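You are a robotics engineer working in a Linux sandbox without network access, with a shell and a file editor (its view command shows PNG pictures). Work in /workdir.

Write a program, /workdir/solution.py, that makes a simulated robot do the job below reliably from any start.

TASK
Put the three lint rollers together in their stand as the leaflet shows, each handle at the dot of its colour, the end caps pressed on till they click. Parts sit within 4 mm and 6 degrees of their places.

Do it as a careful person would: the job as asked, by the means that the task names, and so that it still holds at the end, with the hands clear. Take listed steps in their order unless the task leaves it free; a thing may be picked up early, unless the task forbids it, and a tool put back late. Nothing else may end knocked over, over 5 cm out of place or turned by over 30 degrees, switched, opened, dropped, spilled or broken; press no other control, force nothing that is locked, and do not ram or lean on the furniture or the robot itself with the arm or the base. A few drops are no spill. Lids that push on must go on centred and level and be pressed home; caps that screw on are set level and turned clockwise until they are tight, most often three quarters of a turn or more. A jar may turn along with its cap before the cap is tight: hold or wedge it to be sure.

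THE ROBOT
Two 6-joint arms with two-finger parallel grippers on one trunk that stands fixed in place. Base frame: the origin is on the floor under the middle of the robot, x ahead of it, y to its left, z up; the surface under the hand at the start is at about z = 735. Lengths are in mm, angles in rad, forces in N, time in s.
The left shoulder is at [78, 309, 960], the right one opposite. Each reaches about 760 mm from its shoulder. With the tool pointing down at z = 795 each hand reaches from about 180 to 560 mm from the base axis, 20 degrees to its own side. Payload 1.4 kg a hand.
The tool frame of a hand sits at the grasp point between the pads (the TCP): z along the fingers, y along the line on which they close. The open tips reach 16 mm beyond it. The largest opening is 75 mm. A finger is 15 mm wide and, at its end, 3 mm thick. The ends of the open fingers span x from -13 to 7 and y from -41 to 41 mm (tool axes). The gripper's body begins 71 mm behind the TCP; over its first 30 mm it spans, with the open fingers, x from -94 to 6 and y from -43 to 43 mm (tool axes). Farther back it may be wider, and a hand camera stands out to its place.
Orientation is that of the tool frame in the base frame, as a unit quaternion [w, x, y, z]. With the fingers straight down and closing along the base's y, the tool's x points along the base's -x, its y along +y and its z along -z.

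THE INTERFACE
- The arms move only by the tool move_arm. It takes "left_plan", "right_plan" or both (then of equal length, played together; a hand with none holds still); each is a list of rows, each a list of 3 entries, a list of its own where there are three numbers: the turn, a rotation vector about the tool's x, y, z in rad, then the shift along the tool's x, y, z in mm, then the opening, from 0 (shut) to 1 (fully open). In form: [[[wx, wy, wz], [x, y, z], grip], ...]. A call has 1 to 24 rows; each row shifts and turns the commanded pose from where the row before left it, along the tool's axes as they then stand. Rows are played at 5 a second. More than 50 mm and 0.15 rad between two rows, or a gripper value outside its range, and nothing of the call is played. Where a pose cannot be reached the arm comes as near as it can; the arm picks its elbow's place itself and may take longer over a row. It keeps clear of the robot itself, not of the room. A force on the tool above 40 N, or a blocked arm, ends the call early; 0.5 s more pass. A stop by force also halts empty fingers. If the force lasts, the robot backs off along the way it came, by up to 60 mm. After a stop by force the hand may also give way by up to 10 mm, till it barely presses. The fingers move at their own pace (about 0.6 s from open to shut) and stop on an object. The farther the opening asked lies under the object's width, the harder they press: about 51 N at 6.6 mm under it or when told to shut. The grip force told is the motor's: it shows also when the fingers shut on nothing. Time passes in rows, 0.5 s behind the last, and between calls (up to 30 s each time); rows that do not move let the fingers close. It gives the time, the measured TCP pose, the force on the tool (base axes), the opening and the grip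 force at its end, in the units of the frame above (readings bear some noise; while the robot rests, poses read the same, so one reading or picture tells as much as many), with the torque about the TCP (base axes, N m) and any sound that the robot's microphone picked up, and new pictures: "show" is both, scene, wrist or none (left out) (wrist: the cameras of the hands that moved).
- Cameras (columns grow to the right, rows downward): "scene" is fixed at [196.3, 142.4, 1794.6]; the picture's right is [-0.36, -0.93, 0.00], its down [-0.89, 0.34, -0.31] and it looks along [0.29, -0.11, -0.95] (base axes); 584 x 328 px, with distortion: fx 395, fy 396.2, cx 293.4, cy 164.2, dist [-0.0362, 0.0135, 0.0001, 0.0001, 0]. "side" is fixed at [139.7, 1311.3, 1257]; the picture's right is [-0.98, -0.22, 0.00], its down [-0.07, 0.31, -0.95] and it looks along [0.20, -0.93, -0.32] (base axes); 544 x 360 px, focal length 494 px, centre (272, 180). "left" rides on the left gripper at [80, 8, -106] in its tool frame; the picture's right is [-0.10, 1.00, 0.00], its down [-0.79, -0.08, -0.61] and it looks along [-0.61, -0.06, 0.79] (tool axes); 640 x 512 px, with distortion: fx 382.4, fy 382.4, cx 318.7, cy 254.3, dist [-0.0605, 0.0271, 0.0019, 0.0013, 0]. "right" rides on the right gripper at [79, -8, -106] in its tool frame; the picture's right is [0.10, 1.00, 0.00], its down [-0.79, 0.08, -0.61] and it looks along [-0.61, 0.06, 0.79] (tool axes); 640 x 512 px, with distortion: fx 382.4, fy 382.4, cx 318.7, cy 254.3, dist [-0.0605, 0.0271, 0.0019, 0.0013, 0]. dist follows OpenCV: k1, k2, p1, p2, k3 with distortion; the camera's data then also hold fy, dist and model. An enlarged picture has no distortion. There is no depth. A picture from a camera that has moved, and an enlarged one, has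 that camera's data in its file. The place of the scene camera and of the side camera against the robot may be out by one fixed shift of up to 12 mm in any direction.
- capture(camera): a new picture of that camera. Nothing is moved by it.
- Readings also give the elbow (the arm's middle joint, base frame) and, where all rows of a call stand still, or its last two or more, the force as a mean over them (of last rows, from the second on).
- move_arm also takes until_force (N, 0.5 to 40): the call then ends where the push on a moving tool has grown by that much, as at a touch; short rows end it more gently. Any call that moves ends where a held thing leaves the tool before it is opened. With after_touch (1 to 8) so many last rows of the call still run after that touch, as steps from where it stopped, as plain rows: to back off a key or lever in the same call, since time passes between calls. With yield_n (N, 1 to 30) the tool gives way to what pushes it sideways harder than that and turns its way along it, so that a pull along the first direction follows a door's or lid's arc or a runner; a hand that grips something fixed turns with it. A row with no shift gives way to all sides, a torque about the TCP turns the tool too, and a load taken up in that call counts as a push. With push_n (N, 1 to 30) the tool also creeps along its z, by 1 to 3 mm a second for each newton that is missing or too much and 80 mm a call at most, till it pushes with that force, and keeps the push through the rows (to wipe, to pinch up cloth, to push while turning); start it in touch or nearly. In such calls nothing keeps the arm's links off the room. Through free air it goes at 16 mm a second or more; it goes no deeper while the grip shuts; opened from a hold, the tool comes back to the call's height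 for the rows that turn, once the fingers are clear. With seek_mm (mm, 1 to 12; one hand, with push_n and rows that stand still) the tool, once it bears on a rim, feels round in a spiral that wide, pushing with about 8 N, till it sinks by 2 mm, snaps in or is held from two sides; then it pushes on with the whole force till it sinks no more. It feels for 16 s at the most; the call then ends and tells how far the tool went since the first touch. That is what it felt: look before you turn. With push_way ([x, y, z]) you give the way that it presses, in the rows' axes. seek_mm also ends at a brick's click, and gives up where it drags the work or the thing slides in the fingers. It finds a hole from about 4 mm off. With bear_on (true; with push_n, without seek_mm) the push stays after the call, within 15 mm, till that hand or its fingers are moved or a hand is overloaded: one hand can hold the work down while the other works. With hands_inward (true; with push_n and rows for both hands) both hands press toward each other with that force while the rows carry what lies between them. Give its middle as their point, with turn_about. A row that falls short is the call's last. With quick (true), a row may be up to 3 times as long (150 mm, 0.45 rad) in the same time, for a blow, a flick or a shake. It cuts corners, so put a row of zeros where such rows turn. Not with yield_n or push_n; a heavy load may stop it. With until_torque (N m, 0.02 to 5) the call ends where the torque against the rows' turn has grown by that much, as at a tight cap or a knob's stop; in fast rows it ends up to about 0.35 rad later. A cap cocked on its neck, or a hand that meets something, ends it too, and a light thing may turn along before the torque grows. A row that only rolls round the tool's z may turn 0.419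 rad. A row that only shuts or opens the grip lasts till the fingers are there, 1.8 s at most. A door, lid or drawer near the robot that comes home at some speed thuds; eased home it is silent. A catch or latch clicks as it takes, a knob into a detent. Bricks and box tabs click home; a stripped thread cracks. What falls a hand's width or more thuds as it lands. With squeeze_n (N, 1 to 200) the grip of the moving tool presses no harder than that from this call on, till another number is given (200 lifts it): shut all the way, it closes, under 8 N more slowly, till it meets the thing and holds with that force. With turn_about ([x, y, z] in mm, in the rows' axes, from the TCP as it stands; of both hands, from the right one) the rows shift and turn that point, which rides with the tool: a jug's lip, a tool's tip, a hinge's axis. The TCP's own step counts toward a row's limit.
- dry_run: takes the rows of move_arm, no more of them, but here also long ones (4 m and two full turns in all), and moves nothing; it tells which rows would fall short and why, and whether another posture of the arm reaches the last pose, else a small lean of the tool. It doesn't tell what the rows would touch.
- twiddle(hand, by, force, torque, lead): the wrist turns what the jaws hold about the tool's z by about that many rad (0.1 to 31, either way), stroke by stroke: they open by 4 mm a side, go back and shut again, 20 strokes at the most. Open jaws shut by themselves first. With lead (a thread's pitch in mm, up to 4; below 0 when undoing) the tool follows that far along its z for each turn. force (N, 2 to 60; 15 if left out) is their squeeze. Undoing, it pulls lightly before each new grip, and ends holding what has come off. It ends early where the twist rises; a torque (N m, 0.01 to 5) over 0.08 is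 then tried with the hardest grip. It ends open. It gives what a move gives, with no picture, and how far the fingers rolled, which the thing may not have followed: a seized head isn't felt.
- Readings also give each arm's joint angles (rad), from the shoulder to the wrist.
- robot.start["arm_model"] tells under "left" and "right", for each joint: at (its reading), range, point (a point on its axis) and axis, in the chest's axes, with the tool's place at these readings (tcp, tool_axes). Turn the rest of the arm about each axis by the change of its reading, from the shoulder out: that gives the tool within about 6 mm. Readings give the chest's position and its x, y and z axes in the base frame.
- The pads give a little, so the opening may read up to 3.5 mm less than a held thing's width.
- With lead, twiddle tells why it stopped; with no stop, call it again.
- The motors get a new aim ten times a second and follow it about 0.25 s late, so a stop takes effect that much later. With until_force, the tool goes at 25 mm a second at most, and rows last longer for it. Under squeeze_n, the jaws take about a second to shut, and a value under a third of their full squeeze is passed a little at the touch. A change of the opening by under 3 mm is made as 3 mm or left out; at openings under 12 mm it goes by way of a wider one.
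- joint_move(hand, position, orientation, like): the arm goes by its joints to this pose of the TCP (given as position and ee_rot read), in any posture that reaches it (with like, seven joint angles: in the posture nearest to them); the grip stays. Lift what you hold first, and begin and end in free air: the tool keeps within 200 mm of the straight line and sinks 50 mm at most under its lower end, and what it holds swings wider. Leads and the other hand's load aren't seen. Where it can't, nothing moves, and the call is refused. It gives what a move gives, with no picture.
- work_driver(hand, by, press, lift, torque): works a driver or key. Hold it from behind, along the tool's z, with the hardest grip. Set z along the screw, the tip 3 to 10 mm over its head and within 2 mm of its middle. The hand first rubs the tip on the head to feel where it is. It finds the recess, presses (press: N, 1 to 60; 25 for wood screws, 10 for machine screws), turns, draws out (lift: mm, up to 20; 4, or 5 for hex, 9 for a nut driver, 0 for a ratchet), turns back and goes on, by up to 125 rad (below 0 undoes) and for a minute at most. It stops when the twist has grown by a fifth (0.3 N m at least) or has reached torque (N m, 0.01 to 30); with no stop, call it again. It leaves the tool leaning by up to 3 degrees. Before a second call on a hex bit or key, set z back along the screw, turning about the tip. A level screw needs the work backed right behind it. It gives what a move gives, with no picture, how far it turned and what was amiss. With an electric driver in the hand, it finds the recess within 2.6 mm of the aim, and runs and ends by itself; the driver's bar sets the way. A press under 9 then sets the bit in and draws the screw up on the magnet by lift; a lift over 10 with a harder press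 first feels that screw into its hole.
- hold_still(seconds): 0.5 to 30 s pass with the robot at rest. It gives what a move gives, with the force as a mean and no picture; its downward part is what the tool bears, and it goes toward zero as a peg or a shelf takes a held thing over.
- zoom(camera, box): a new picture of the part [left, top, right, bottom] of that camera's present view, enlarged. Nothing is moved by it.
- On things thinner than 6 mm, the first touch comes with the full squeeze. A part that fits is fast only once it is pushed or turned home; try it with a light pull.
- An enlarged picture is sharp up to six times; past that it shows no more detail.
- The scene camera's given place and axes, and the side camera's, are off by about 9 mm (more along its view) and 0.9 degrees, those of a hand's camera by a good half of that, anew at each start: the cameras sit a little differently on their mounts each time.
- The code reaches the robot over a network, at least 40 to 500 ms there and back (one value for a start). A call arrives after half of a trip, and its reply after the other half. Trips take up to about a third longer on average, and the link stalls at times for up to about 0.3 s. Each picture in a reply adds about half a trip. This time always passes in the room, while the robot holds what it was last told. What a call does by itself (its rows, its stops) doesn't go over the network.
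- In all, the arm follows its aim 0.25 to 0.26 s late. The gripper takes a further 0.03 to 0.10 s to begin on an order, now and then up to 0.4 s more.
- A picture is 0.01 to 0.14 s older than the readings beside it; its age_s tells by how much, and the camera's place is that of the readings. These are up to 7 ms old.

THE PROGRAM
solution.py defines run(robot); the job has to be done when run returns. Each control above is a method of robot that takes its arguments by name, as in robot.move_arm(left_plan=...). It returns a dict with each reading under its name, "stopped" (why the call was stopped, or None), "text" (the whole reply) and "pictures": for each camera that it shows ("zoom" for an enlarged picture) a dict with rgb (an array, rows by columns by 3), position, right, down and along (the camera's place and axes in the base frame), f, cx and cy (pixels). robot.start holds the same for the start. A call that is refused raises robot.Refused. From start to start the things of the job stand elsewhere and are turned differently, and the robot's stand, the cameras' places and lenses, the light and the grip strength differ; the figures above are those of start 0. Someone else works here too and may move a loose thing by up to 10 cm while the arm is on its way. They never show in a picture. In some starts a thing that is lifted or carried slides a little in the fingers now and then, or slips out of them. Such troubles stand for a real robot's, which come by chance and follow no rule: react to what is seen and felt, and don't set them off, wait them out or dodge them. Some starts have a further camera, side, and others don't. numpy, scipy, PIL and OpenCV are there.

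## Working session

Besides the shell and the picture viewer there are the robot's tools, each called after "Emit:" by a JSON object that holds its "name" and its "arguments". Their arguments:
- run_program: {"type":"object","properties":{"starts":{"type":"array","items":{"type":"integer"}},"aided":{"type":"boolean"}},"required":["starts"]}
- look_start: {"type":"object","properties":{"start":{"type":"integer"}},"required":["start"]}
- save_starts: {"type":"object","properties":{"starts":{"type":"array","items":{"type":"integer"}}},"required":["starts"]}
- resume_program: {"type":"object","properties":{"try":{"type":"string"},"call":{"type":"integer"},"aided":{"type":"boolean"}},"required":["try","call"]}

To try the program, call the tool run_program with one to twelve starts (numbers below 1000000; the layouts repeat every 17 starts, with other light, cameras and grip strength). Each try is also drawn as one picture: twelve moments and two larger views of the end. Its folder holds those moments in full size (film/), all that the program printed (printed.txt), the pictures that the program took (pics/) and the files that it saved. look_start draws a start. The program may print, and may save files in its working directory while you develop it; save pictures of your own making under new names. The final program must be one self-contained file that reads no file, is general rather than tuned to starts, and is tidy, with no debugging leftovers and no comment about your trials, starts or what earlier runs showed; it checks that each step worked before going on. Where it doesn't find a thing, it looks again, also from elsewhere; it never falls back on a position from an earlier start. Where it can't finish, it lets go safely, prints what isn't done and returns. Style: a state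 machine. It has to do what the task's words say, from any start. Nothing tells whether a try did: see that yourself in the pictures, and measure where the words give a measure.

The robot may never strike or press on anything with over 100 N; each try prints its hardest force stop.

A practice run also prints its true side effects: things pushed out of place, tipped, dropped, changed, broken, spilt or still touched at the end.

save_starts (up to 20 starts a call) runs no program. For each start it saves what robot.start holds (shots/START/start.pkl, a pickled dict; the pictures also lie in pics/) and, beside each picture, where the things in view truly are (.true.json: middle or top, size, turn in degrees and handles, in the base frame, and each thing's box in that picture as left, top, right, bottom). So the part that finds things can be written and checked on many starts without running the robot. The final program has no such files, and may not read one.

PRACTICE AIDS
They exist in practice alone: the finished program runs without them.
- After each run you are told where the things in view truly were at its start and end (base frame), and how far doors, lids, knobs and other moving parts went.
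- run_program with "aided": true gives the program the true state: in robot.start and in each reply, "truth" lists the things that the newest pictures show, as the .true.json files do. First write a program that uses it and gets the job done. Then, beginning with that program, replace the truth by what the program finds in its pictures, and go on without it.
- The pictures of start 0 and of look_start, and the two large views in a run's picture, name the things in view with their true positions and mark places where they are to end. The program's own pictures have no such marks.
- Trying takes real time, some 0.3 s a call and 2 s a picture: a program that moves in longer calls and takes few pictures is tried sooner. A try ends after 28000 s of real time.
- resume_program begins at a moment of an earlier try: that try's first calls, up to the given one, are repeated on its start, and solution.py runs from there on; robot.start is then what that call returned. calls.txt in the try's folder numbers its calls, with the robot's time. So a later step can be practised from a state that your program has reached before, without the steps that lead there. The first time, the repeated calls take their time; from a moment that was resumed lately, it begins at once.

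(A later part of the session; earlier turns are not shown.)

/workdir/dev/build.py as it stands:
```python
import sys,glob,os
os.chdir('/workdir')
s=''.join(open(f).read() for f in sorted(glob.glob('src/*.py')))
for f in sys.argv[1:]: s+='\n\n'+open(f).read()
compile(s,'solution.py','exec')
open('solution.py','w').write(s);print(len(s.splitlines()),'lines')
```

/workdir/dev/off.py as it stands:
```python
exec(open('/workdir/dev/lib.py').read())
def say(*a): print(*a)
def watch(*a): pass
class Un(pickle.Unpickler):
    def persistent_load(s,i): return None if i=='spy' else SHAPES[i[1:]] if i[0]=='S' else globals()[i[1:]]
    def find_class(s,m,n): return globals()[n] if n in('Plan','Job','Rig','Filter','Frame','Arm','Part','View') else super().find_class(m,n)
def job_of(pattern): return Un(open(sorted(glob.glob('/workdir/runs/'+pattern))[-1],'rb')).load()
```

```bash
cd /workdir && export OMP_NUM_THREADS=1; for k in spool refill cap handle; do echo $k; (echo 0 1 2 3 4 5 6 7 8 9 10 11 12 13 14 15 16 | timeout 1500 xargs -n 9 -P 2 python3 dev/plans.py $k | sort -n | cut -c1-190); done > tmp/drops.txt 2>&1; cat tmp/drops.txt
```

```text
spool
0 4s NONE[601 236] | NONE[455 248] | l40/p-20/t10>l43/p38 | NONE[650 113] |
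1 8s NONE[440  87] | NONE[397  94] | l19/p30/t10>l44/p22 | l26/p8>l19/p-20/t10>l45/p22 |
2 8s r37/p8>l40/p46/t0>l42/p46 | l28/p-20/t10>l43/p46 | l38/p46/t0>l42/p46 | r29/p38/t10>l43/p46 |
3 2s NONE[737 239] | NONE[667 298] | NONE[626 196] | NONE[575 155] |
4 9s l32/p-10>r35/p15>l35/p22/t18>l45/p22 | NONE[532 232] | l44/p-20/t10>l45/p22 | l40/p-20/t10>l45/p22 |
5 11s l43/p-28/t10>l45/p22 | l37/p-28/t10>l44/p22 | l31/p-28>l37/p-10>l25/p-10>l25/p-10>l37/p8>LOOP | l36/p-28/t10>l45/p22 |
6 2s NONE[498 126] | NONE[195 259] | NONE[364 214] | NONE[323 231] |
7 7s l36/p-28/t10>l45/p30 | NONE[478 258] | l32/p22/t18>l45/p30 | l30/p-0>l45/p-0>l32/p30/t10>l45/p30 |
8 9s r26/p46/t0>l44/p30 | l39/p22/t18>r44/p38 | NONE[ 461 -134] | r42/p-20>r41/p-20/t10>l45/p30 |
9 9s l33/p22/t18>l46/p22 | l18/p-0>l34/p8>r27/p-20/t10>l45/p22 | l24/p22/t18>l44/p22 | NONE[346 121] |
10 9s l16/p46/t0>l44/p30 | l33/p38>l27/p-20/t10>l45/p30 | l44/p-28/t10>l45/p30 | l46/p-20/t10>l45/p30 |
11 7s l16/p30/t10>r43/p38 | l24/p-10>r32/p-28>r32/p-28>r26/p-28>r34/p-28>LOOP | NONE[339  40] | NONE[285 190] |
12 12s l23/p-10>l25/p-10>l25/p-10>l26/p-10>l26/p-10>LOOP | l32/p-0>l26/p-10>l25/p-10>l26/p-10>l25/p-10>LOOP | l26/p-10>l38/p30/t10>l44/p22 | r19/p38/t10>l45/p22 |
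13 9s NONE[176 284] | r28/p30/t10>l44/p22 | l31/p-10>l23/p46/t0>l46/p22 | r38/p15>l34/p22/t18>l44/p22 |
14 4s l37/p-28/t10>l45/p22 | NONE[519 186] | NONE[307 210] | NONE[189 335] |
15 8s r27/p46/t0>l44/p30 | NONE[181 178] | r26/p46/t0>l44/p30 | l33/p-10>l39/p15>l30/p46/t0>l43/p30 |
16 19s l31/p-10>l35/p-20/t10>l45/p22 | r34/p22>r34/p15>l31/p38/t10>l45/p22 | r39/p22>r27/p22/t18>l45/p22 | r29/p38>l28/p-0>l36/p8>r22/p-28/t10>l45/p22 |
refill
0 9s r40/p-0>r38/p46/t0>r43/p46 | r39/p46/t0>r43/p46 | l36/p46/t0>r43/p46 | r37/p15>r39/p46/t0>r43/p46 |
1 7s r19/p-28/t0>l43/p22 | l20/p22/t18>l43/p22 | NONE[277 136] | NONE[486 217] |
2 5s NONE[ 462 -132] | NONE[605 -24] | r37/p46/t0>r42/p55 | r28/p-28/t0>r42/p55 |
3 7s l27/p-10>r36/p-28/t0>l46/p22 | l41/p-0>r34/p-28/t0>l46/p22 | NONE[693 230] | NONE[403 288] |
4 4s NONE[452 353] | l34/p38/t0>l44/p22 | NONE[539 220] | NONE[370 124] |
5 16s r43/p30>r26/p-10/t18>l43/p22 | r42/p38>l45/p-0>r30/p-28/t0>l44/p22 | l41/p22>l34/p-10/t18>l44/p22 | l30/p-20/t10>l43/p22 |
6 8s l25/p30/t10>l45/p22 | NONE[316 234] | l37/p30>l42/p-10>r27/p-20/t10>l45/p22 | NONE[531 148] |
7 7s NONE[489 182] | r41/p-0>r39/p46/t0>l41/p30 | r37/p-10/t18>l41/p30 | l20/p22/t18>l41/p38 |
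8 8s NONE[589 -79] | r30/p46/t0>r44/p38 | r32/p46/t0>r44/p38 | l31/p46/t0>r44/p38 |
9 8s NONE[655  78] | r40/p46/t0>l44/p22 | r43/p15>r22/p-20/t10>l45/p22 | l24/p-28/t0>l45/p22 |
10 10s l39/p46/t0>l43/p22 | r38/p15>r37/p-28/t0>l43/p30 | l37/p-20/t10>l43/p30 | r31/p22>r37/p-28/t0>l43/p22 |
11 8s r42/p46>r41/p-28>r33/p-20/t10>r43/p30 | l30/p-10/t18>l43/p22 | NONE[268 262] | NONE[289 190] |
12 10s NONE[363 -46] | r24/p30/t10>l29/p-0 | l29/p-10>l28/p-10>r20/p22>r31/p-28/t0>l38/p55 | r32/p15>l39/p38/t0>l44/p22 |
13 9s NONE[183 265] | r29/p22>r37/p-28/t0>l43/p22 | l36/p46/t0>l44/p22 | l31/p-28/t0>l42/p22 |
14 12s r26/p46/t0>l44/p22 | l32/p46/t0>r43/p30 | r41/p-28/t0>r43/p30 | l24/p22/t18>r43/p30 |
15 7s NONE[583  -6] | NONE[613  52] | r39/p8>r30/p-28/t0>l43/p30 | l34/p-10/t18>l44/p22 |
16 11s l17/p-10>l28/p-10>l30/p-10>l28/p-10>l35/p-10>LOOP | NONE[192 133] | NONE[247 309] | l23/p-10>r22/p-28>r36/p15>l22/p46/t0>l43/p22 |
cap
0 10s l45/p-0/t40>l39/p30 | l32/p46/t105>r47/p-0/t40>l39/p30 | l35/p46/t105>r45/p-0/t40>l39/p30 | NONE[597 201] |
1 17s r42/p-0/t40>l40/p15 | r42/p46/t105>r36/p-0/t40>l40/p15 | r42/p-28/t105>r47/p-0/t40>l39/p15 | l41/p-28/t105>l46/p-0/t40>l39/p15 |
2 13s r49/p-0/t40>l38/p38 | r42/p46/t105>r43/p-0/t40>l38/p38 | r42/p-28/t105>l41/p-0/t40>l38/p38 | r42/p-28/t105>l42/p-0/t40>l38/p38 |
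3 16s l28/p-10>r43/p-10/t40>l40/p22 | r42/p46/t105>r41/p-0/t40>l40/p22 | l33/p46/t105>l43/p-0/t40>l40/p22 | r41/p38/t105>l46/p46/t40>l40/p22 |
4 12s NONE[440 356] | l40/p46/t105>r48/p-0/t40>l40/p22 | NONE[533 221] | l45/p-28/t105>l48/p-0/t40>l40/p22 |
5 16s l43/p38/t40>l38/p22 | r40/p38/t105>l43/p-10>l44/p-10>l44/p-10>l44/p-10>LOOP | r42/p46/t105>r39/p-28>l42/p-10>l42/p-10>l44/p-10>LOOP | r42/p46/t105>r41/p-28>r24/p-0/t40>l38/p22 |
6 12s l35/p22/t40>l40/p22 | NONE[534 303] | l45/p-28/t105>l47/p-0/t40>l39/p22 | l44/p-28/t105>l47/p-0/t40>l40/p22 |
7 13s l47/p-0/t40>l39/p30 | r42/p46/t105>l46/p-0/t40>l39/p30 | l42/p-28/t105>l45/p-0/t40>l39/p30 | r42/p46/t105>l45/p-0/t40>l39/p30 |
8 15s r42/p-28/t40>l40/p22 | r42/p-28/t105>r34/p-0/t40>l40/p22 | r42/p-28/t105>r45/p-0/t40>l40/p22 | r42/p-28/t105>r42/p-0/t40>l40/p22 |
9 16s r42/p46/t40>l39/p22 | l23/p46/t105>r47/p-0/t40>l39/p22 | l27/p-28/t105>l47/p-0/t40>l39/p22 | r36/p-28/t105>r43/p-0/t40>l40/p22 |
10 18s l26/p-20>r40/p-0/t40>l40/p22 | r38/p46/t105>l48/p-0/t40>l40/p22 | l42/p-28/t105>l48/p-0/t40>l40/p22 | l42/p-28/t105>l48/p-0/t40>l40/p22 |
11 17s r46/p-10/t40>l39/p22 | r40/p-28/t105>l43/p38/t40>l38/p22 | r42/p46/t105>r40/p-28>l43/p-10>l42/p-10>l44/p-10>LOOP | r43/p46/t105>r40/p-28>l44/p-10>r41/p-0/t40>l38/p22 |
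12 16s l26/p-10/t40>l39/p15 | r42/p-28/t105>l42/p30/t40>l40/p22 | r42/p-28/t105>r41/p-0/t40>l39/p15 | l38/p-28/t105>r43/p38/t40>l39/p22 |
13 16s l39/p22/t40>l39/p15 | l41/p-28/t105>l47/p-0/t40>l39/p15 | r42/p38/t105>r37/p-0/t40>l40/p15 | r42/p38/t105>r38/p-0/t40>l39/p15 |
14 17s l44/p-0/t40>l38/p22 | r38/p46/t105>r38/p-28>l38/p-10>l38/p-10>l41/p-10>LOOP | r42/p38/t105>l41/p-10>l39/p-10>l39/p-10>l43/p-10>LOOP | r43/p46/t105>r41/p-28>r38/p46>r38/p38>l42/p-10>LO
15 15s r39/p30>r42/p-10/t40>l40/p22 | r42/p38/t105>r43/p-20/t40>l39/p22 | r42/p46/t105>r41/p-10/t40>l40/p22 | l42/p46/t105>r38/p-0/t40>l40/p22 |
16 10s NONE[271 159] | NONE[188  74] | NONE[423 204] | r42/p46/t105>l40/p-10>r39/p-20>r30/p15/t40>l38/p15 |
handle
0 10s l36/p30/t0>l44/p38 | l30/p-0/t0>r46/p46 | NONE[654 126] | l49/p22^40l47/p30 |
1 7s l46/p8^40l47/p15 | l37/p46/t0>l47/p15 | NONE[439 353] | l41/p-20/t0>l46/p15 |
2 4s l47/p8^40l47/p38 | l47/p8^40l46/p38 | l41/p46/t0>l46/p38 | l43/p30>l40/p46^40l46/p38 |
3 4s l19/p-28>r48/p15^40l46/p22 | NONE[715 272] | NONE[585 424] | l42/p-10^40l46/p22 |
4 4s l48/p8^40l47/p15 | NONE[538 234] | l47/p-0^40l46/p22 | l34/p15^40l48/p15 |
5 6s l49/p-0^40l47/p15 | l46/p8^40l48/p15 | l44/p-0^40l45/p15 | l46/p-20/t0>l47/p15 |
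6 7s l45/p22^40l46/p22 | l27/p-20/t0>l48/p15 | l33/p15/t0>l46/p22 | l38/p38/t0>l46/p22 |
7 3s l31/p30^40l45/p30 | l25/p8/t0>l44/p55 | l31/p-0^40l47/p30 | l45/p8^40l46/p30 |
8 7s l38/p38>l48/p-0^40l48/p22 | l38/p38>l49/p8^40l48/p22 | l40/p46/t0>r46/p38 | l40/p46/t0>l47/p22 |
9 10s l28/p30/t0>l47/p22 | l29/p-0>l35/p-20/t0>l48/p15 | l42/p-20^40l46/p22 | l28/p-28>l46/p-10^40l46/p22 |
10 8s NONE[489 386] | l45/p8^40l45/p22 | l20/p-28>l46/p-0^40l47/p22 | l28/p-0>l31/p-28/t0>l48/p22 |
11 5s l48/p15^40l47/p15 | l45/p-10^40l48/p15 | l29/p-28>l46/p-20^40l47/p15 | l46/p-0^40l48/p15 |
12 9s l32/p22>l44/p-10^40l44/p22 | r34/p38>l46/p8^40l47/p15 | l31/p8^40l46/p22 | l43/p-10/t0>l47/p15 |
13 5s l44/p-0^40l46/p15 | l26/p-10/t0>l47/p22 | l47/p-0^40l48/p15 | l47/p-0^40l47/p15 |
14 6s NONE[459 237] | l36/p-20/t0>l47/p22 | NONE[563 226] | l39/p-20/t0>l47/p22 |
15 5s l43/p30^40l49/p22 | NONE[530 327] | l34/p22/t0>l48/p22 | l21/p-0/t0>l48/p22 |
16 9s l40/p38/t0>l45/p22 | l25/p22/t0>l46/p15 | l31/p-10/t0>l48/p22 | l30/p-20>r30/p22^40l46/p22 |
```

```bash
cd /workdir && python3 dev/build.py dev/log.py
```

```text
1912 lines
```

Emit:
{"name": "run_program", "arguments": {"starts": [0,20,29,30,31,32,33,35,36,39,41,45], "aided": true}}

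```text
start 0: the program ran to its end; ended at 954 s after 680 calls; force stops 0; side effects: none; picture: runs/041_start0/film.png
truly, at the start (base frame, mm): roller stand middle [540.0, 132.0, 758.0], turned 100.0 degrees; red roller handle middle [515.0, 408.0, 744.0], turned -90.0 degrees; roller spool middle [437.0, 156.0, 774.0], turned 160.0 degrees; sticky refill middle [397.0, -49.0, 772.0], turned -113.0 degrees; yellow roller handle middle [511.0, 469.0, 744.0], turned -86.0 degrees; roller spool middle [403.0, 247.0, 774.0], turned 26.0 degrees; sticky refill middle [356.0, -175.0, 772.0], turned -139.0 degrees; blue roller handle middle [489.0, 329.0, 744.0], turned -80.0 degrees; roller spool middle [485.0, -71.0, 774.0], turned 125.0 degrees; sticky refill middle [651.0, -181.0, 772.0], turned 52.0 degrees; roller end cap middle [428.0, 74.0, 741.0], turned -88.0 degrees; roller end cap middle [356.0, 47.0, 741.0], turned 1.0 degrees; roller end cap middle [562.0, -148.0, 741.0], turned 170.0 degrees; pot lid middle [425.0, -250.0, 740.0], turned -90.0 degrees; bottle cap middle [425.0, -320.0, 747.0], turned -90.0 degrees; pot lid middle [500.0, -250.0, 740.0], turned -90.0 degrees
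truly, at the end (base frame, mm): roller stand middle [540.0, 132.0, 758.0], turned 100.0 degrees; red roller handle middle [543.0, 61.0, 828.0], turned -80.0 degrees; roller spool middle [544.0, 61.0, 864.0], turned -178.0 degrees; sticky refill middle [521.0, 201.0, 865.0], turned -56.0 degrees; yellow roller handle middle [532.0, 131.0, 828.0], turned -80.0 degrees; roller spool middle [532.0, 130.0, 864.0], turned 5.0 degrees; sticky refill middle [532.0, 130.0, 865.0], turned -145.0 degrees; blue roller handle middle [521.0, 202.0, 828.0], turned -81.0 degrees; roller spool middle [521.0, 201.0, 864.0], turned 149.0 degrees; sticky refill middle [543.0, 61.0, 865.0], turned 122.0 degrees; roller end cap middle [543.0, 61.0, 911.0], turned -47.0 degrees; roller end cap middle [532.0, 131.0, 911.0], turned 71.0 degrees; roller end cap middle [521.0, 202.0, 911.0], turned -45.0 degrees; toothbrush handle middle [410.0, -610.0, 770.0], turned -90.0 degrees; lip balm middle [405.0, -680.0, 766.0], turned -90.0 degrees; night cream pot middle [405.0, -463.0, 750.0], turned -90.0 degrees
Trouble: the handle has slipped out of the fingers
Trouble: a refill is not where it was
All three rollers are together in their stand.

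start 20: the program ran to its end; ended at 804 s after 551 calls; force stops 0; side effects: none; picture: runs/041_start20/film.png
truly, at the start (base frame, mm): roller stand middle [485.0, 210.0, 758.0], turned -90.0 degrees; red roller handle middle [476.0, 458.0, 744.0], turned -91.0 degrees; roller spool middle [399.0, 320.0, 774.0], turned 65.0 degrees; sticky refill middle [395.0, 226.0, 772.0], turned 161.0 degrees; yellow roller handle middle [477.0, 524.0, 744.0], turned -91.0 degrees; roller spool middle [559.0, 260.0, 774.0], turned -91.0 degrees; sticky refill middle [438.0, -96.0, 772.0], turned 146.0 degrees; blue roller handle middle [477.0, 387.0, 744.0], turned -87.0 degrees; roller spool middle [311.0, 189.0, 774.0], turned 163.0 degrees; sticky refill middle [611.0, -146.0, 772.0], turned -160.0 degrees; roller end cap middle [399.0, 143.0, 741.0], turned 32.0 degrees; roller end cap middle [312.0, 72.0, 741.0], turned 119.0 degrees; roller end cap middle [359.0, -53.0, 741.0], turned -33.0 degrees; pot lid middle [375.0, -200.0, 740.0], turned -90.0 degrees; pot lid middle [450.0, -200.0, 740.0], turned -90.0 degrees; bottle cap middle [375.0, -270.0, 747.0], turned -90.0 degrees
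truly, at the end (base frame, mm): roller stand middle [485.0, 210.0, 758.0], turned -90.0 degrees; red roller handle middle [493.0, 283.0, 828.0], turned -90.0 degrees; roller spool middle [493.0, 211.0, 864.0], turned 60.0 degrees; sticky refill middle [492.0, 284.0, 865.0], turned 161.0 degrees; yellow roller handle middle [493.0, 211.0, 828.0], turned -91.0 degrees; roller spool middle [493.0, 283.0, 864.0], turned -103.0 degrees; sticky refill middle [492.0, 211.0, 865.0], turned 163.0 degrees; blue roller handle middle [493.0, 139.0, 828.0], turned -90.0 degrees; roller spool middle [494.0, 138.0, 864.0], turned -153.0 degrees; sticky refill middle [494.0, 138.0, 865.0], turned -100.0 degrees; roller end cap middle [493.0, 283.0, 911.0], turned 16.0 degrees; roller end cap middle [493.0, 211.0, 911.0], turned 179.0 degrees; roller end cap middle [493.0, 139.0, 911.0], turned 26.0 degrees; toothbrush handle middle [360.0, -560.0, 770.0], turned -90.0 degrees; lip balm middle [355.0, -630.0, 766.0], turned -90.0 degrees; night cream pot middle [355.0, -413.0, 750.0], turned -90.0 degrees
All three rollers are together in their stand.

start 29: the program ran to its end; ended at 837 s after 559 calls; force stops 0; side effects: none; picture: runs/041_start29/film.png
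truly, at the start (base frame, mm): roller stand middle [411.0, 230.0, 758.0], turned -101.0 degrees; red roller handle middle [355.0, 457.0, 744.0], turned -87.0 degrees; roller spool middle [220.0, 330.0, 774.0], turned -168.0 degrees; sticky refill middle [452.0, -31.0, 772.0], turned -165.0 degrees; yellow roller handle middle [360.0, 519.0, 744.0], turned -93.0 degrees; roller spool middle [218.0, 487.0, 774.0], turned -178.0 degrees; sticky refill middle [346.0, -94.0, 772.0], turned -21.0 degrees; blue roller handle middle [347.0, 391.0, 744.0], turned -92.0 degrees; roller spool middle [289.0, 278.0, 774.0], turned -43.0 degrees; sticky refill middle [346.0, -8.0, 772.0], turned -180.0 degrees; roller end cap middle [297.0, 78.0, 741.0], turned -154.0 degrees; roller end cap middle [204.0, -103.0, 741.0], turned -101.0 degrees; roller end cap middle [268.0, -36.0, 741.0], turned 170.0 degrees; pot lid middle [275.0, -200.0, 740.0], turned -90.0 degrees; pot lid middle [350.0, -200.0, 740.0], turned -90.0 degrees; lint roller leaflet middle [591.0, 210.0, 868.0], turned -90.0 degrees
truly, at the end (base frame, mm): roller stand middle [411.0, 230.0, 758.0], turned -101.0 degrees; red roller handle middle [433.0, 300.0, 828.0], turned -102.0 degrees; roller spool middle [419.0, 229.0, 864.0], turned 179.0 degrees; sticky refill middle [419.0, 228.0, 865.0], turned -131.0 degrees; yellow roller handle middle [419.0, 229.0, 828.0], turned -102.0 degrees; roller spool middle [405.0, 158.0, 864.0], turned 151.0 degrees; sticky refill middle [404.0, 159.0, 865.0], turned -30.0 degrees; blue roller handle middle [405.0, 158.0, 828.0], turned -101.0 degrees; roller spool middle [434.0, 300.0, 864.0], turned 41.0 degrees; sticky refill middle [433.0, 300.0, 865.0], turned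 -146.0 degrees; roller end cap middle [433.0, 300.0, 911.0], turned -60.0 degrees; roller end cap middle [405.0, 158.0, 911.0], turned -97.0 degrees; roller end cap middle [419.0, 229.0, 911.0], turned -110.0 degrees; toothbrush handle middle [260.0, -560.0, 770.0], turned -90.0 degrees; lip balm middle [255.0, -630.0, 766.0], turned -90.0 degrees; night cream pot middle [255.0, -413.0, 750.0], turned -90.0 degrees
All three rollers are together in their stand.

start 30: the program ran to its end; ended at 883 s after 559 calls; force stops 0; side effects: none; picture: runs/041_start30/film.png
truly, at the start (base frame, mm): roller stand middle [393.0, 241.0, 758.0], turned -81.0 degrees; red roller handle middle [325.0, 461.0, 744.0], turned -92.0 degrees; roller spool middle [261.0, 282.0, 774.0], turned 26.0 degrees; sticky refill middle [563.0, -73.0, 772.0], turned -113.0 degrees; yellow roller handle middle [360.0, 519.0, 744.0], turned -93.0 degrees; roller spool middle [388.0, 69.0, 774.0], turned -107.0 degrees; sticky refill middle [314.0, 81.0, 772.0], turned 92.0 degrees; blue roller handle middle [347.0, 392.0, 744.0], turned -88.0 degrees; roller spool middle [243.0, 158.0, 774.0], turned -157.0 degrees; sticky refill middle [439.0, -75.0, 772.0], turned -20.0 degrees; roller end cap middle [233.0, 51.0, 741.0], turned 84.0 degrees; roller end cap middle [197.0, -13.0, 741.0], turned -20.0 degrees; roller end cap middle [327.0, -2.0, 741.0], turned -174.0 degrees; conditioner bottle middle [430.0, -190.0, 774.0], turned -96.0 degrees; pot lid middle [350.0, -200.0, 740.0], turned -90.0 degrees; pot lid middle [275.0, -200.0, 740.0], turned -90.0 degrees
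truly, at the end (base frame, mm): roller stand middle [393.0, 241.0, 758.0], turned -81.0 degrees; red roller handle middle [391.0, 313.0, 828.0], turned -81.0 degrees; roller spool middle [391.0, 313.0, 864.0], turned 110.0 degrees; sticky refill middle [412.0, 173.0, 865.0], turned -150.0 degrees; yellow roller handle middle [401.0, 243.0, 828.0], turned -81.0 degrees; roller spool middle [411.0, 172.0, 864.0], turned -84.0 degrees; sticky refill middle [391.0, 313.0, 865.0], turned 145.0 degrees; blue roller handle middle [411.0, 172.0, 828.0], turned -81.0 degrees; roller spool middle [401.0, 242.0, 864.0], turned -81.0 degrees; sticky refill middle [400.0, 242.0, 865.0], turned -13.0 degrees; roller end cap middle [391.0, 313.0, 911.0], turned 166.0 degrees; roller end cap middle [401.0, 243.0, 911.0], turned 63.0 degrees; roller end cap middle [411.0, 172.0, 911.0], turned -166.0 degrees; toothbrush handle middle [260.0, -560.0, 770.0], turned -90.0 degrees; lip balm middle [255.0, -630.0, 766.0], turned -90.0 degrees; night cream pot middle [255.0, -413.0, 750.0], turned -90.0 degrees
truly, parts that move: light switch rocker turns from -7 (shut) to 7 (open) degrees: 7 at the start, 7 to 7 on the way, 7 at the end
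Trouble: a cap is not where it was
All three rollers are together in their stand.

start 31: the program ran to its end; ended at 979 s after 595 calls; force stops 0; side effects: none; picture: runs/041_start31/film.png
truly, at the start (base frame, mm): roller stand middle [393.0, 132.0, 758.0], turned -91.0 degrees; red roller handle middle [372.0, 357.0, 744.0], turned -95.0 degrees; roller spool middle [290.0, 193.0, 774.0], turned 3.0 degrees; sticky refill middle [393.0, -124.0, 772.0], turned 51.0 degrees; yellow roller handle middle [334.0, 421.0, 744.0], turned -89.0 degrees; roller spool middle [207.0, 309.0, 774.0], turned -8.0 degrees; sticky refill middle [288.0, 111.0, 772.0], turned 99.0 degrees; blue roller handle middle [373.0, 283.0, 744.0], turned -90.0 degrees; roller spool middle [227.0, 118.0, 774.0], turned 8.0 degrees; sticky refill middle [521.0, -160.0, 772.0], turned 142.0 degrees; roller end cap middle [329.0, -50.0, 741.0], turned 74.0 degrees; roller end cap middle [186.0, -10.0, 741.0], turned 91.0 degrees; roller end cap middle [318.0, -228.0, 741.0], turned 154.0 degrees; pot lid middle [275.0, -300.0, 740.0], turned -90.0 degrees; pot lid middle [350.0, -300.0, 740.0], turned -90.0 degrees; conditioner bottle middle [430.0, -290.0, 774.0], turned -96.0 degrees
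truly, at the end (base frame, mm): roller stand middle [393.0, 132.0, 758.0], turned -91.0 degrees; red roller handle middle [402.0, 204.0, 828.0], turned -90.0 degrees; roller spool middle [402.0, 203.0, 864.0], turned 63.0 degrees; sticky refill middle [400.0, 131.0, 865.0], turned 50.0 degrees; yellow roller handle middle [401.0, 132.0, 828.0], turned -91.0 degrees; roller spool middle [398.0, 60.0, 864.0], turned -71.0 degrees; sticky refill middle [401.0, 203.0, 865.0], turned 175.0 degrees; blue roller handle middle [399.0, 60.0, 828.0], turned -91.0 degrees; roller spool middle [401.0, 132.0, 864.0], turned 98.0 degrees; sticky refill middle [398.0, 59.0, 865.0], turned 176.0 degrees; roller end cap middle [402.0, 204.0, 911.0], turned 133.0 degrees; roller end cap middle [401.0, 132.0, 911.0], turned 120.0 degrees; roller end cap middle [399.0, 60.0, 911.0], turned -146.0 degrees; toothbrush handle middle [260.0, -660.0, 770.0], turned -90.0 degrees; night cream pot middle [255.0, -513.0, 750.0], turned -90.0 degrees; lip balm middle [255.0, -730.0, 766.0], turned -90.0 degrees
All three rollers are together in their stand.

start 32: the program ran to its end; ended at 742 s after 538 calls; force stops 0; side effects: none; picture: runs/041_start32/film.png
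truly, at the start (base frame, mm): roller stand middle [479.0, 189.0, 758.0], turned -127.0 degrees; red roller handle middle [460.0, 412.0, 744.0], turned -88.0 degrees; roller spool middle [342.0, 289.0, 774.0], turned -5.0 degrees; sticky refill middle [540.0, -95.0, 772.0], turned 49.0 degrees; yellow roller handle middle [428.0, 474.0, 744.0], turned -95.0 degrees; roller spool middle [330.0, 122.0, 774.0], turned 59.0 degrees; sticky refill middle [293.0, -76.0, 772.0], turned 88.0 degrees; blue roller handle middle [491.0, 348.0, 744.0], turned -89.0 degrees; roller spool middle [452.0, -73.0, 774.0], turned 136.0 degrees; sticky refill middle [439.0, -158.0, 772.0], turned -107.0 degrees; roller end cap middle [516.0, 2.0, 741.0], turned 12.0 degrees; roller end cap middle [327.0, 29.0, 741.0], turned -117.0 degrees; roller end cap middle [326.0, -168.0, 741.0], turned -144.0 degrees; pot lid middle [375.0, -250.0, 740.0], turned -90.0 degrees; pot lid middle [450.0, -250.0, 740.0], turned -90.0 degrees; bottle cap middle [375.0, -320.0, 747.0], turned -90.0 degrees
truly, at the end (base frame, mm): roller stand middle [479.0, 189.0, 758.0], turned -127.0 degrees; red roller handle middle [528.0, 242.0, 828.0], turned -126.0 degrees; roller spool middle [485.0, 183.0, 864.0], turned -25.0 degrees; sticky refill middle [529.0, 243.0, 865.0], turned 58.0 degrees; yellow roller handle middle [485.0, 184.0, 828.0], turned -126.0 degrees; roller spool middle [529.0, 242.0, 864.0], turned 102.0 degrees; sticky refill middle [485.0, 183.0, 865.0], turned -161.0 degrees; blue roller handle middle [442.0, 126.0, 828.0], turned -127.0 degrees; roller spool middle [442.0, 126.0, 864.0], turned 162.0 degrees; sticky refill middle [443.0, 127.0, 865.0], turned -54.0 degrees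; roller end cap middle [528.0, 242.0, 911.0], turned 20.0 degrees; roller end cap middle [485.0, 184.0, 911.0], turned -79.0 degrees; roller end cap middle [442.0, 126.0, 911.0], turned -105.0 degrees; toothbrush handle middle [360.0, -610.0, 770.0], turned -90.0 degrees; lip balm middle [355.0, -680.0, 766.0], turned -90.0 degrees; night cream pot middle [355.0, -463.0, 750.0], turned -90.0 degrees
All three rollers are together in their stand.

start 33: the program ran to its end; ended at 1154 s after 806 calls; force stops 0; side effects: none; picture: runs/041_start33/film.png
truly, at the start (base frame, mm): roller stand middle [351.0, 170.0, 758.0], turned 85.0 degrees; red roller handle middle [370.0, 405.0, 744.0], turned -86.0 degrees; roller spool middle [201.0, 351.0, 774.0], turned 69.0 degrees; sticky refill middle [259.0, 272.0, 772.0], turned 11.0 degrees; yellow roller handle middle [360.0, 469.0, 744.0], turned -93.0 degrees; roller spool middle [448.0, 83.0, 774.0], turned -94.0 degrees; sticky refill middle [404.0, -138.0, 772.0], turned 16.0 degrees; blue roller handle middle [349.0, 341.0, 744.0], turned -95.0 degrees; roller spool middle [401.0, -5.0, 774.0], turned 180.0 degrees; sticky refill middle [230.0, 152.0, 772.0], turned 84.0 degrees; roller end cap middle [293.0, -5.0, 741.0], turned 157.0 degrees; roller end cap middle [212.0, 41.0, 741.0], turned -164.0 degrees; roller end cap middle [286.0, -144.0, 741.0], turned -161.0 degrees; lint roller leaflet middle [591.0, 160.0, 868.0], turned -90.0 degrees; pot lid middle [275.0, -250.0, 740.0], turned -90.0 degrees; pot lid middle [350.0, -250.0, 740.0], turned -90.0 degrees
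truly, at the end (base frame, mm): roller stand middle [351.0, 170.0, 758.0], turned 85.0 degrees; red roller handle middle [336.0, 99.0, 828.0], turned -96.0 degrees; roller spool middle [350.0, 242.0, 864.0], turned 138.0 degrees; sticky refill middle [342.0, 172.0, 865.0], turned 5.0 degrees; yellow roller handle middle [343.0, 171.0, 828.0], turned -94.0 degrees; roller spool middle [335.0, 99.0, 864.0], turned -85.0 degrees; sticky refill middle [350.0, 242.0, 865.0], turned 42.0 degrees; blue roller handle middle [349.0, 242.0, 828.0], turned -95.0 degrees; roller spool middle [343.0, 171.0, 864.0], turned -169.0 degrees; sticky refill middle [335.0, 99.0, 865.0], turned 119.0 degrees; roller end cap middle [336.0, 99.0, 911.0], turned 150.0 degrees; roller end cap middle [343.0, 171.0, 911.0], turned -96.0 degrees; roller end cap middle [349.0, 242.0, 911.0], turned -92.0 degrees; toothbrush handle middle [260.0, -610.0, 770.0], turned -90.0 degrees; lip balm middle [255.0, -680.0, 766.0], turned -90.0 degrees; wash kit caddy middle [395.0, -555.0, 751.0], turned -90.0 degrees
Trouble: the handle has slipped out of the fingers
Trouble: the handle has slipped out of the fingers
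Trouble: no free way for the left arm
Trouble: a refill is not where it was
Trouble: no free way for the left arm
All three rollers are together in their stand.

start 35: the program ran to its end; ended at 781 s after 529 calls; force stops 0; side effects: none; picture: runs/041_start35/film.png
truly, at the start (base frame, mm): roller stand middle [373.0, 239.0, 758.0], turned 107.0 degrees; red roller handle middle [489.0, 461.0, 744.0], turned -90.0 degrees; roller spool middle [265.0, 407.0, 774.0], turned -128.0 degrees; sticky refill middle [519.0, -129.0, 772.0], turned 146.0 degrees; yellow roller handle middle [374.0, 517.0, 744.0], turned -94.0 degrees; roller spool middle [483.0, 261.0, 774.0], turned 14.0 degrees; sticky refill middle [241.0, -60.0, 772.0], turned -10.0 degrees; blue roller handle middle [401.0, 399.0, 744.0], turned -92.0 degrees; roller spool middle [426.0, 74.0, 774.0], turned -22.0 degrees; sticky refill middle [482.0, -4.0, 772.0], turned 2.0 degrees; roller end cap middle [260.0, 11.0, 741.0], turned 116.0 degrees; roller end cap middle [380.0, 3.0, 741.0], turned -63.0 degrees; roller end cap middle [398.0, -104.0, 741.0], turned -89.0 degrees; pot lid middle [325.0, -200.0, 740.0], turned -90.0 degrees; pot lid middle [400.0, -200.0, 740.0], turned -90.0 degrees; conditioner bottle middle [480.0, -190.0, 774.0], turned -96.0 degrees
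truly, at the end (base frame, mm): roller stand middle [373.0, 239.0, 758.0], turned 107.0 degrees; red roller handle middle [386.0, 168.0, 828.0], turned -73.0 degrees; roller spool middle [345.0, 306.0, 864.0], turned 130.0 degrees; sticky refill middle [346.0, 306.0, 865.0], turned 167.0 degrees; yellow roller handle middle [365.0, 237.0, 828.0], turned -73.0 degrees; roller spool middle [385.0, 168.0, 864.0], turned 50.0 degrees; sticky refill middle [364.0, 238.0, 865.0], turned 36.0 degrees; blue roller handle middle [344.0, 306.0, 828.0], turned -73.0 degrees; roller spool middle [365.0, 237.0, 864.0], turned -9.0 degrees; sticky refill middle [385.0, 168.0, 865.0], turned 21.0 degrees; roller end cap middle [386.0, 168.0, 911.0], turned 177.0 degrees; roller end cap middle [344.0, 306.0, 911.0], turned -18.0 degrees; roller end cap middle [365.0, 237.0, 911.0], turned -58.0 degrees; toothbrush handle middle [310.0, -560.0, 770.0], turned -90.0 degrees; lip balm middle [305.0, -630.0, 766.0], turned -90.0 degrees; night cream pot middle [305.0, -413.0, 750.0], turned -90.0 degrees
Trouble: a cap is not where it was
All three rollers are together in their stand.

start 36: the program ran to its end; ended at 867 s after 538 calls; force stops 0; side effects: none; picture: runs/041_start36/film.png
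truly, at the start (base frame, mm): roller stand middle [557.0, 119.0, 758.0], turned -89.0 degrees; red roller handle middle [497.0, 352.0, 744.0], turned -92.0 degrees; roller spool middle [595.0, -44.0, 774.0], turned 9.0 degrees; sticky refill middle [537.0, -119.0, 772.0], turned 89.0 degrees; yellow roller handle middle [507.0, 415.0, 744.0], turned -95.0 degrees; roller spool middle [427.0, 141.0, 774.0], turned 32.0 degrees; sticky refill middle [368.0, -54.0, 772.0], turned -88.0 degrees; blue roller handle middle [528.0, 278.0, 744.0], turned -94.0 degrees; roller spool middle [387.0, 59.0, 774.0], turned -170.0 degrees; sticky refill middle [479.0, -183.0, 772.0], turned -22.0 degrees; roller end cap middle [477.0, -17.0, 741.0], turned -172.0 degrees; roller end cap middle [456.0, -93.0, 741.0], turned -105.0 degrees; roller end cap middle [379.0, -228.0, 741.0], turned -66.0 degrees; pot lid middle [425.0, -300.0, 740.0], turned -90.0 degrees; bottle cap middle [425.0, -370.0, 747.0], turned -90.0 degrees; pot lid middle [500.0, -300.0, 740.0], turned -90.0 degrees
truly, at the end (base frame, mm): roller stand middle [557.0, 119.0, 758.0], turned -89.0 degrees; red roller handle middle [564.0, 191.0, 828.0], turned -88.0 degrees; roller spool middle [564.0, 119.0, 864.0], turned 12.0 degrees; sticky refill middle [564.0, 191.0, 865.0], turned 135.0 degrees; yellow roller handle middle [564.0, 120.0, 828.0], turned -89.0 degrees; roller spool middle [564.0, 191.0, 864.0], turned 55.0 degrees; sticky refill middle [565.0, 119.0, 865.0], turned -27.0 degrees; blue roller handle middle [567.0, 47.0, 828.0], turned -89.0 degrees; roller spool middle [567.0, 47.0, 864.0], turned -116.0 degrees; sticky refill middle [568.0, 47.0, 865.0], turned 38.0 degrees; roller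 end cap middle [564.0, 191.0, 911.0], turned 144.0 degrees; roller end cap middle [564.0, 119.0, 911.0], turned -75.0 degrees; roller end cap middle [567.0, 47.0, 911.0], turned -36.0 degrees; night cream pot middle [405.0, -513.0, 750.0], turned -90.0 degrees; toothbrush handle middle [410.0, -660.0, 770.0], turned -90.0 degrees; lip balm middle [405.0, -730.0, 766.0], turned -90.0 degrees
All three rollers are together in their stand.

start 39: the program ran to its end; ended at 790 s after 549 calls; force stops 0; side effects: none; picture: runs/041_start39/film.png
truly, at the start (base frame, mm): roller stand middle [399.0, 223.0, 758.0], turned -90.0 degrees; red roller handle middle [341.0, 451.0, 744.0], turned -90.0 degrees; roller spool middle [193.0, 484.0, 774.0], turned -105.0 degrees; sticky refill middle [290.0, 278.0, 772.0], turned -137.0 degrees; yellow roller handle middle [322.0, 521.0, 744.0], turned -95.0 degrees; roller spool middle [422.0, -1.0, 774.0], turned -83.0 degrees; sticky refill middle [332.0, 38.0, 772.0], turned 0.0 degrees; blue roller handle middle [319.0, 376.0, 744.0], turned -93.0 degrees; roller spool middle [238.0, 208.0, 774.0], turned -45.0 degrees; sticky refill middle [446.0, -72.0, 772.0], turned -31.0 degrees; roller end cap middle [307.0, 109.0, 741.0], turned -158.0 degrees; roller end cap middle [233.0, 38.0, 741.0], turned -67.0 degrees; roller end cap middle [238.0, -137.0, 741.0], turned -16.0 degrees; pot lid middle [275.0, -200.0, 740.0], turned -90.0 degrees; pot lid middle [350.0, -200.0, 740.0], turned -90.0 degrees; conditioner bottle middle [430.0, -190.0, 774.0], turned -96.0 degrees
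truly, at the end (base frame, mm): roller stand middle [399.0, 223.0, 758.0], turned -90.0 degrees; red roller handle middle [407.0, 296.0, 828.0], turned -89.0 degrees; roller spool middle [407.0, 151.0, 864.0], turned 113.0 degrees; sticky refill middle [407.0, 295.0, 865.0], turned -62.0 degrees; yellow roller handle middle [408.0, 224.0, 828.0], turned -89.0 degrees; roller spool middle [407.0, 224.0, 864.0], turned -45.0 degrees; sticky refill middle [407.0, 224.0, 865.0], turned -1.0 degrees; blue roller handle middle [408.0, 151.0, 828.0], turned -90.0 degrees; roller spool middle [407.0, 295.0, 864.0], turned 66.0 degrees; sticky refill middle [406.0, 151.0, 865.0], turned 0.0 degrees; roller end cap middle [407.0, 296.0, 911.0], turned -83.0 degrees; roller end cap middle [408.0, 224.0, 911.0], turned 7.0 degrees; roller end cap middle [408.0, 151.0, 911.0], turned -31.0 degrees; toothbrush handle middle [260.0, -560.0, 770.0], turned -90.0 degrees; lip balm middle [255.0, -630.0, 766.0], turned -90.0 degrees; night cream pot middle [255.0, -413.0, 750.0], turned -90.0 degrees
All three rollers are together in their stand.

start 41: the program ran to its end; ended at 856 s after 624 calls; force stops 0; side effects: none; picture: runs/041_start41/film.png
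truly, at the start (base frame, mm): roller stand middle [557.0, 196.0, 758.0], turned -82.0 degrees; red roller handle middle [480.0, 407.0, 744.0], turned -91.0 degrees; roller spool middle [448.0, 131.0, 774.0], turned 101.0 degrees; sticky refill middle [358.0, 126.0, 772.0], turned 24.0 degrees; yellow roller handle middle [527.0, 472.0, 744.0], turned -97.0 degrees; roller spool middle [382.0, 340.0, 774.0], turned 98.0 degrees; sticky refill middle [733.0, -119.0, 772.0], turned 77.0 degrees; blue roller handle middle [510.0, 347.0, 744.0], turned -89.0 degrees; roller spool middle [357.0, -97.0, 774.0], turned -43.0 degrees; sticky refill middle [440.0, -38.0, 772.0], turned -60.0 degrees; roller end cap middle [468.0, 39.0, 741.0], turned 105.0 degrees; roller end cap middle [383.0, 42.0, 741.0], turned 73.0 degrees; roller end cap middle [351.0, -165.0, 741.0], turned 85.0 degrees; pot lid middle [425.0, -250.0, 740.0], turned -90.0 degrees; pot lid middle [500.0, -250.0, 740.0], turned -90.0 degrees; bottle cap middle [425.0, -320.0, 747.0], turned -90.0 degrees
truly, at the end (base frame, mm): roller stand middle [557.0, 196.0, 758.0], turned -82.0 degrees; red roller handle middle [555.0, 268.0, 828.0], turned -82.0 degrees; roller spool middle [556.0, 268.0, 864.0], turned 105.0 degrees; sticky refill middle [556.0, 267.0, 865.0], turned 108.0 degrees; yellow roller handle middle [565.0, 196.0, 828.0], turned -82.0 degrees; roller spool middle [566.0, 196.0, 864.0], turned 137.0 degrees; sticky refill middle [576.0, 125.0, 865.0], turned -172.0 degrees; blue roller handle middle [575.0, 126.0, 828.0], turned -83.0 degrees; roller spool middle [575.0, 125.0, 864.0], turned 12.0 degrees; sticky refill middle [566.0, 197.0, 865.0], turned -23.0 degrees; roller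 end cap middle [555.0, 268.0, 911.0], turned 157.0 degrees; roller end cap middle [565.0, 196.0, 911.0], turned 94.0 degrees; roller end cap middle [575.0, 126.0, 911.0], turned 122.0 degrees; toothbrush handle middle [410.0, -610.0, 770.0], turned -90.0 degrees; night cream pot middle [405.0, -463.0, 750.0], turned -90.0 degrees; lip balm middle [405.0, -680.0, 766.0], turned -90.0 degrees
Trouble: a handle is not where it was
Trouble: the refill cannot be brought to its place as it is held
Trouble: the refill cannot be brought to its place as it is held
All three rollers are together in their stand.

start 45: the program ran to its end; ended at 2535 s after 1283 calls; force stops 0; side effects: none; picture: runs/041_start45/film.png
truly, at the start (base frame, mm): roller stand middle [394.0, 169.0, 758.0], turned -86.0 degrees; red roller handle middle [333.0, 407.0, 744.0], turned -94.0 degrees; roller spool middle [218.0, 223.0, 774.0], turned -178.0 degrees; sticky refill middle [226.0, 146.0, 772.0], turned -144.0 degrees; yellow roller handle middle [360.0, 469.0, 744.0], turned -93.0 degrees; roller spool middle [260.0, -133.0, 774.0], turned 177.0 degrees; sticky refill middle [470.0, -145.0, 772.0], turned 63.0 degrees; blue roller handle middle [360.0, 347.0, 744.0], turned -89.0 degrees; roller spool middle [306.0, 193.0, 774.0], turned 14.0 degrees; sticky refill middle [338.0, -23.0, 772.0], turned 139.0 degrees; roller end cap middle [294.0, 121.0, 741.0], turned 30.0 degrees; roller end cap middle [303.0, 44.0, 741.0], turned -178.0 degrees; roller end cap middle [199.0, -252.0, 741.0], turned -8.0 degrees; pot lid middle [275.0, -250.0, 740.0], turned -90.0 degrees; lint roller leaflet middle [561.0, 271.0, 868.0], turned -89.0 degrees; pot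 lid middle [350.0, -250.0, 740.0], turned -90.0 degrees
truly, at the end (base frame, mm): roller stand middle [394.0, 169.0, 758.0], turned -86.0 degrees; red roller handle middle [333.0, 407.0, 744.0], turned -94.0 degrees; roller spool middle [327.0, 258.0, 773.0], turned -17.0 degrees; sticky refill middle [226.0, 146.0, 772.0], turned -144.0 degrees; yellow roller handle middle [401.0, 170.0, 828.0], turned -86.0 degrees; roller spool middle [448.0, 220.0, 750.0], turned 3.0 degrees; sticky refill middle [470.0, -145.0, 772.0], turned 63.0 degrees; blue roller handle middle [405.0, 98.0, 828.0], turned -86.0 degrees; roller spool middle [381.0, 243.0, 820.0], turned 142.0 degrees; sticky refill middle [380.0, 13.0, 754.0], turned 113.0 degrees; roller end cap middle [294.0, 121.0, 741.0], turned 30.0 degrees; roller end cap middle [303.0, 44.0, 741.0], turned -178.0 degrees; roller end cap middle [199.0, -252.0, 741.0], turned -8.0 degrees; toothbrush handle middle [260.0, -610.0, 770.0], turned -90.0 degrees; lip balm middle [255.0, -680.0, 766.0], turned -90.0 degrees; night cream pot middle [255.0, -463.0, 750.0], turned -90.0 degrees
truly, parts that move: light switch rocker turns from -7 (shut) to 7 (open) degrees: 7 at the start, 7 to 7 on the way, 7 at the end
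Trouble: the handle has slipped out of the fingers
Trouble: a handle is not where it was
Trouble: no free way for the left arm
Trouble: no free way for the left arm
Trouble: the handle is not where it was put
Trouble: there is no way to take a handle
Trouble: there is no way to take a handle
Trouble: there is no way to take a handle
Trouble: there is no way to take a handle
Trouble: there is no way to take a handle
Trouble: no free way for the left arm
Trouble: a spool is not where it was
Trouble: a spool is not where it was
Trouble: there is no way to take a spool
Trouble: there is no way to take a spool
Trouble: there is no way to take a spool
Trouble: a spool is not where it was
Trouble: a spool is not where it was
Trouble: a spool is not where it was
Not done: handle of roller 1, spool of roller 1, refill of roller 1, cap of roller 1, spool of roller 2, refill of roller 2, cap of roller 2, spool of roller 3, refill of roller 3, cap of roller 3
```

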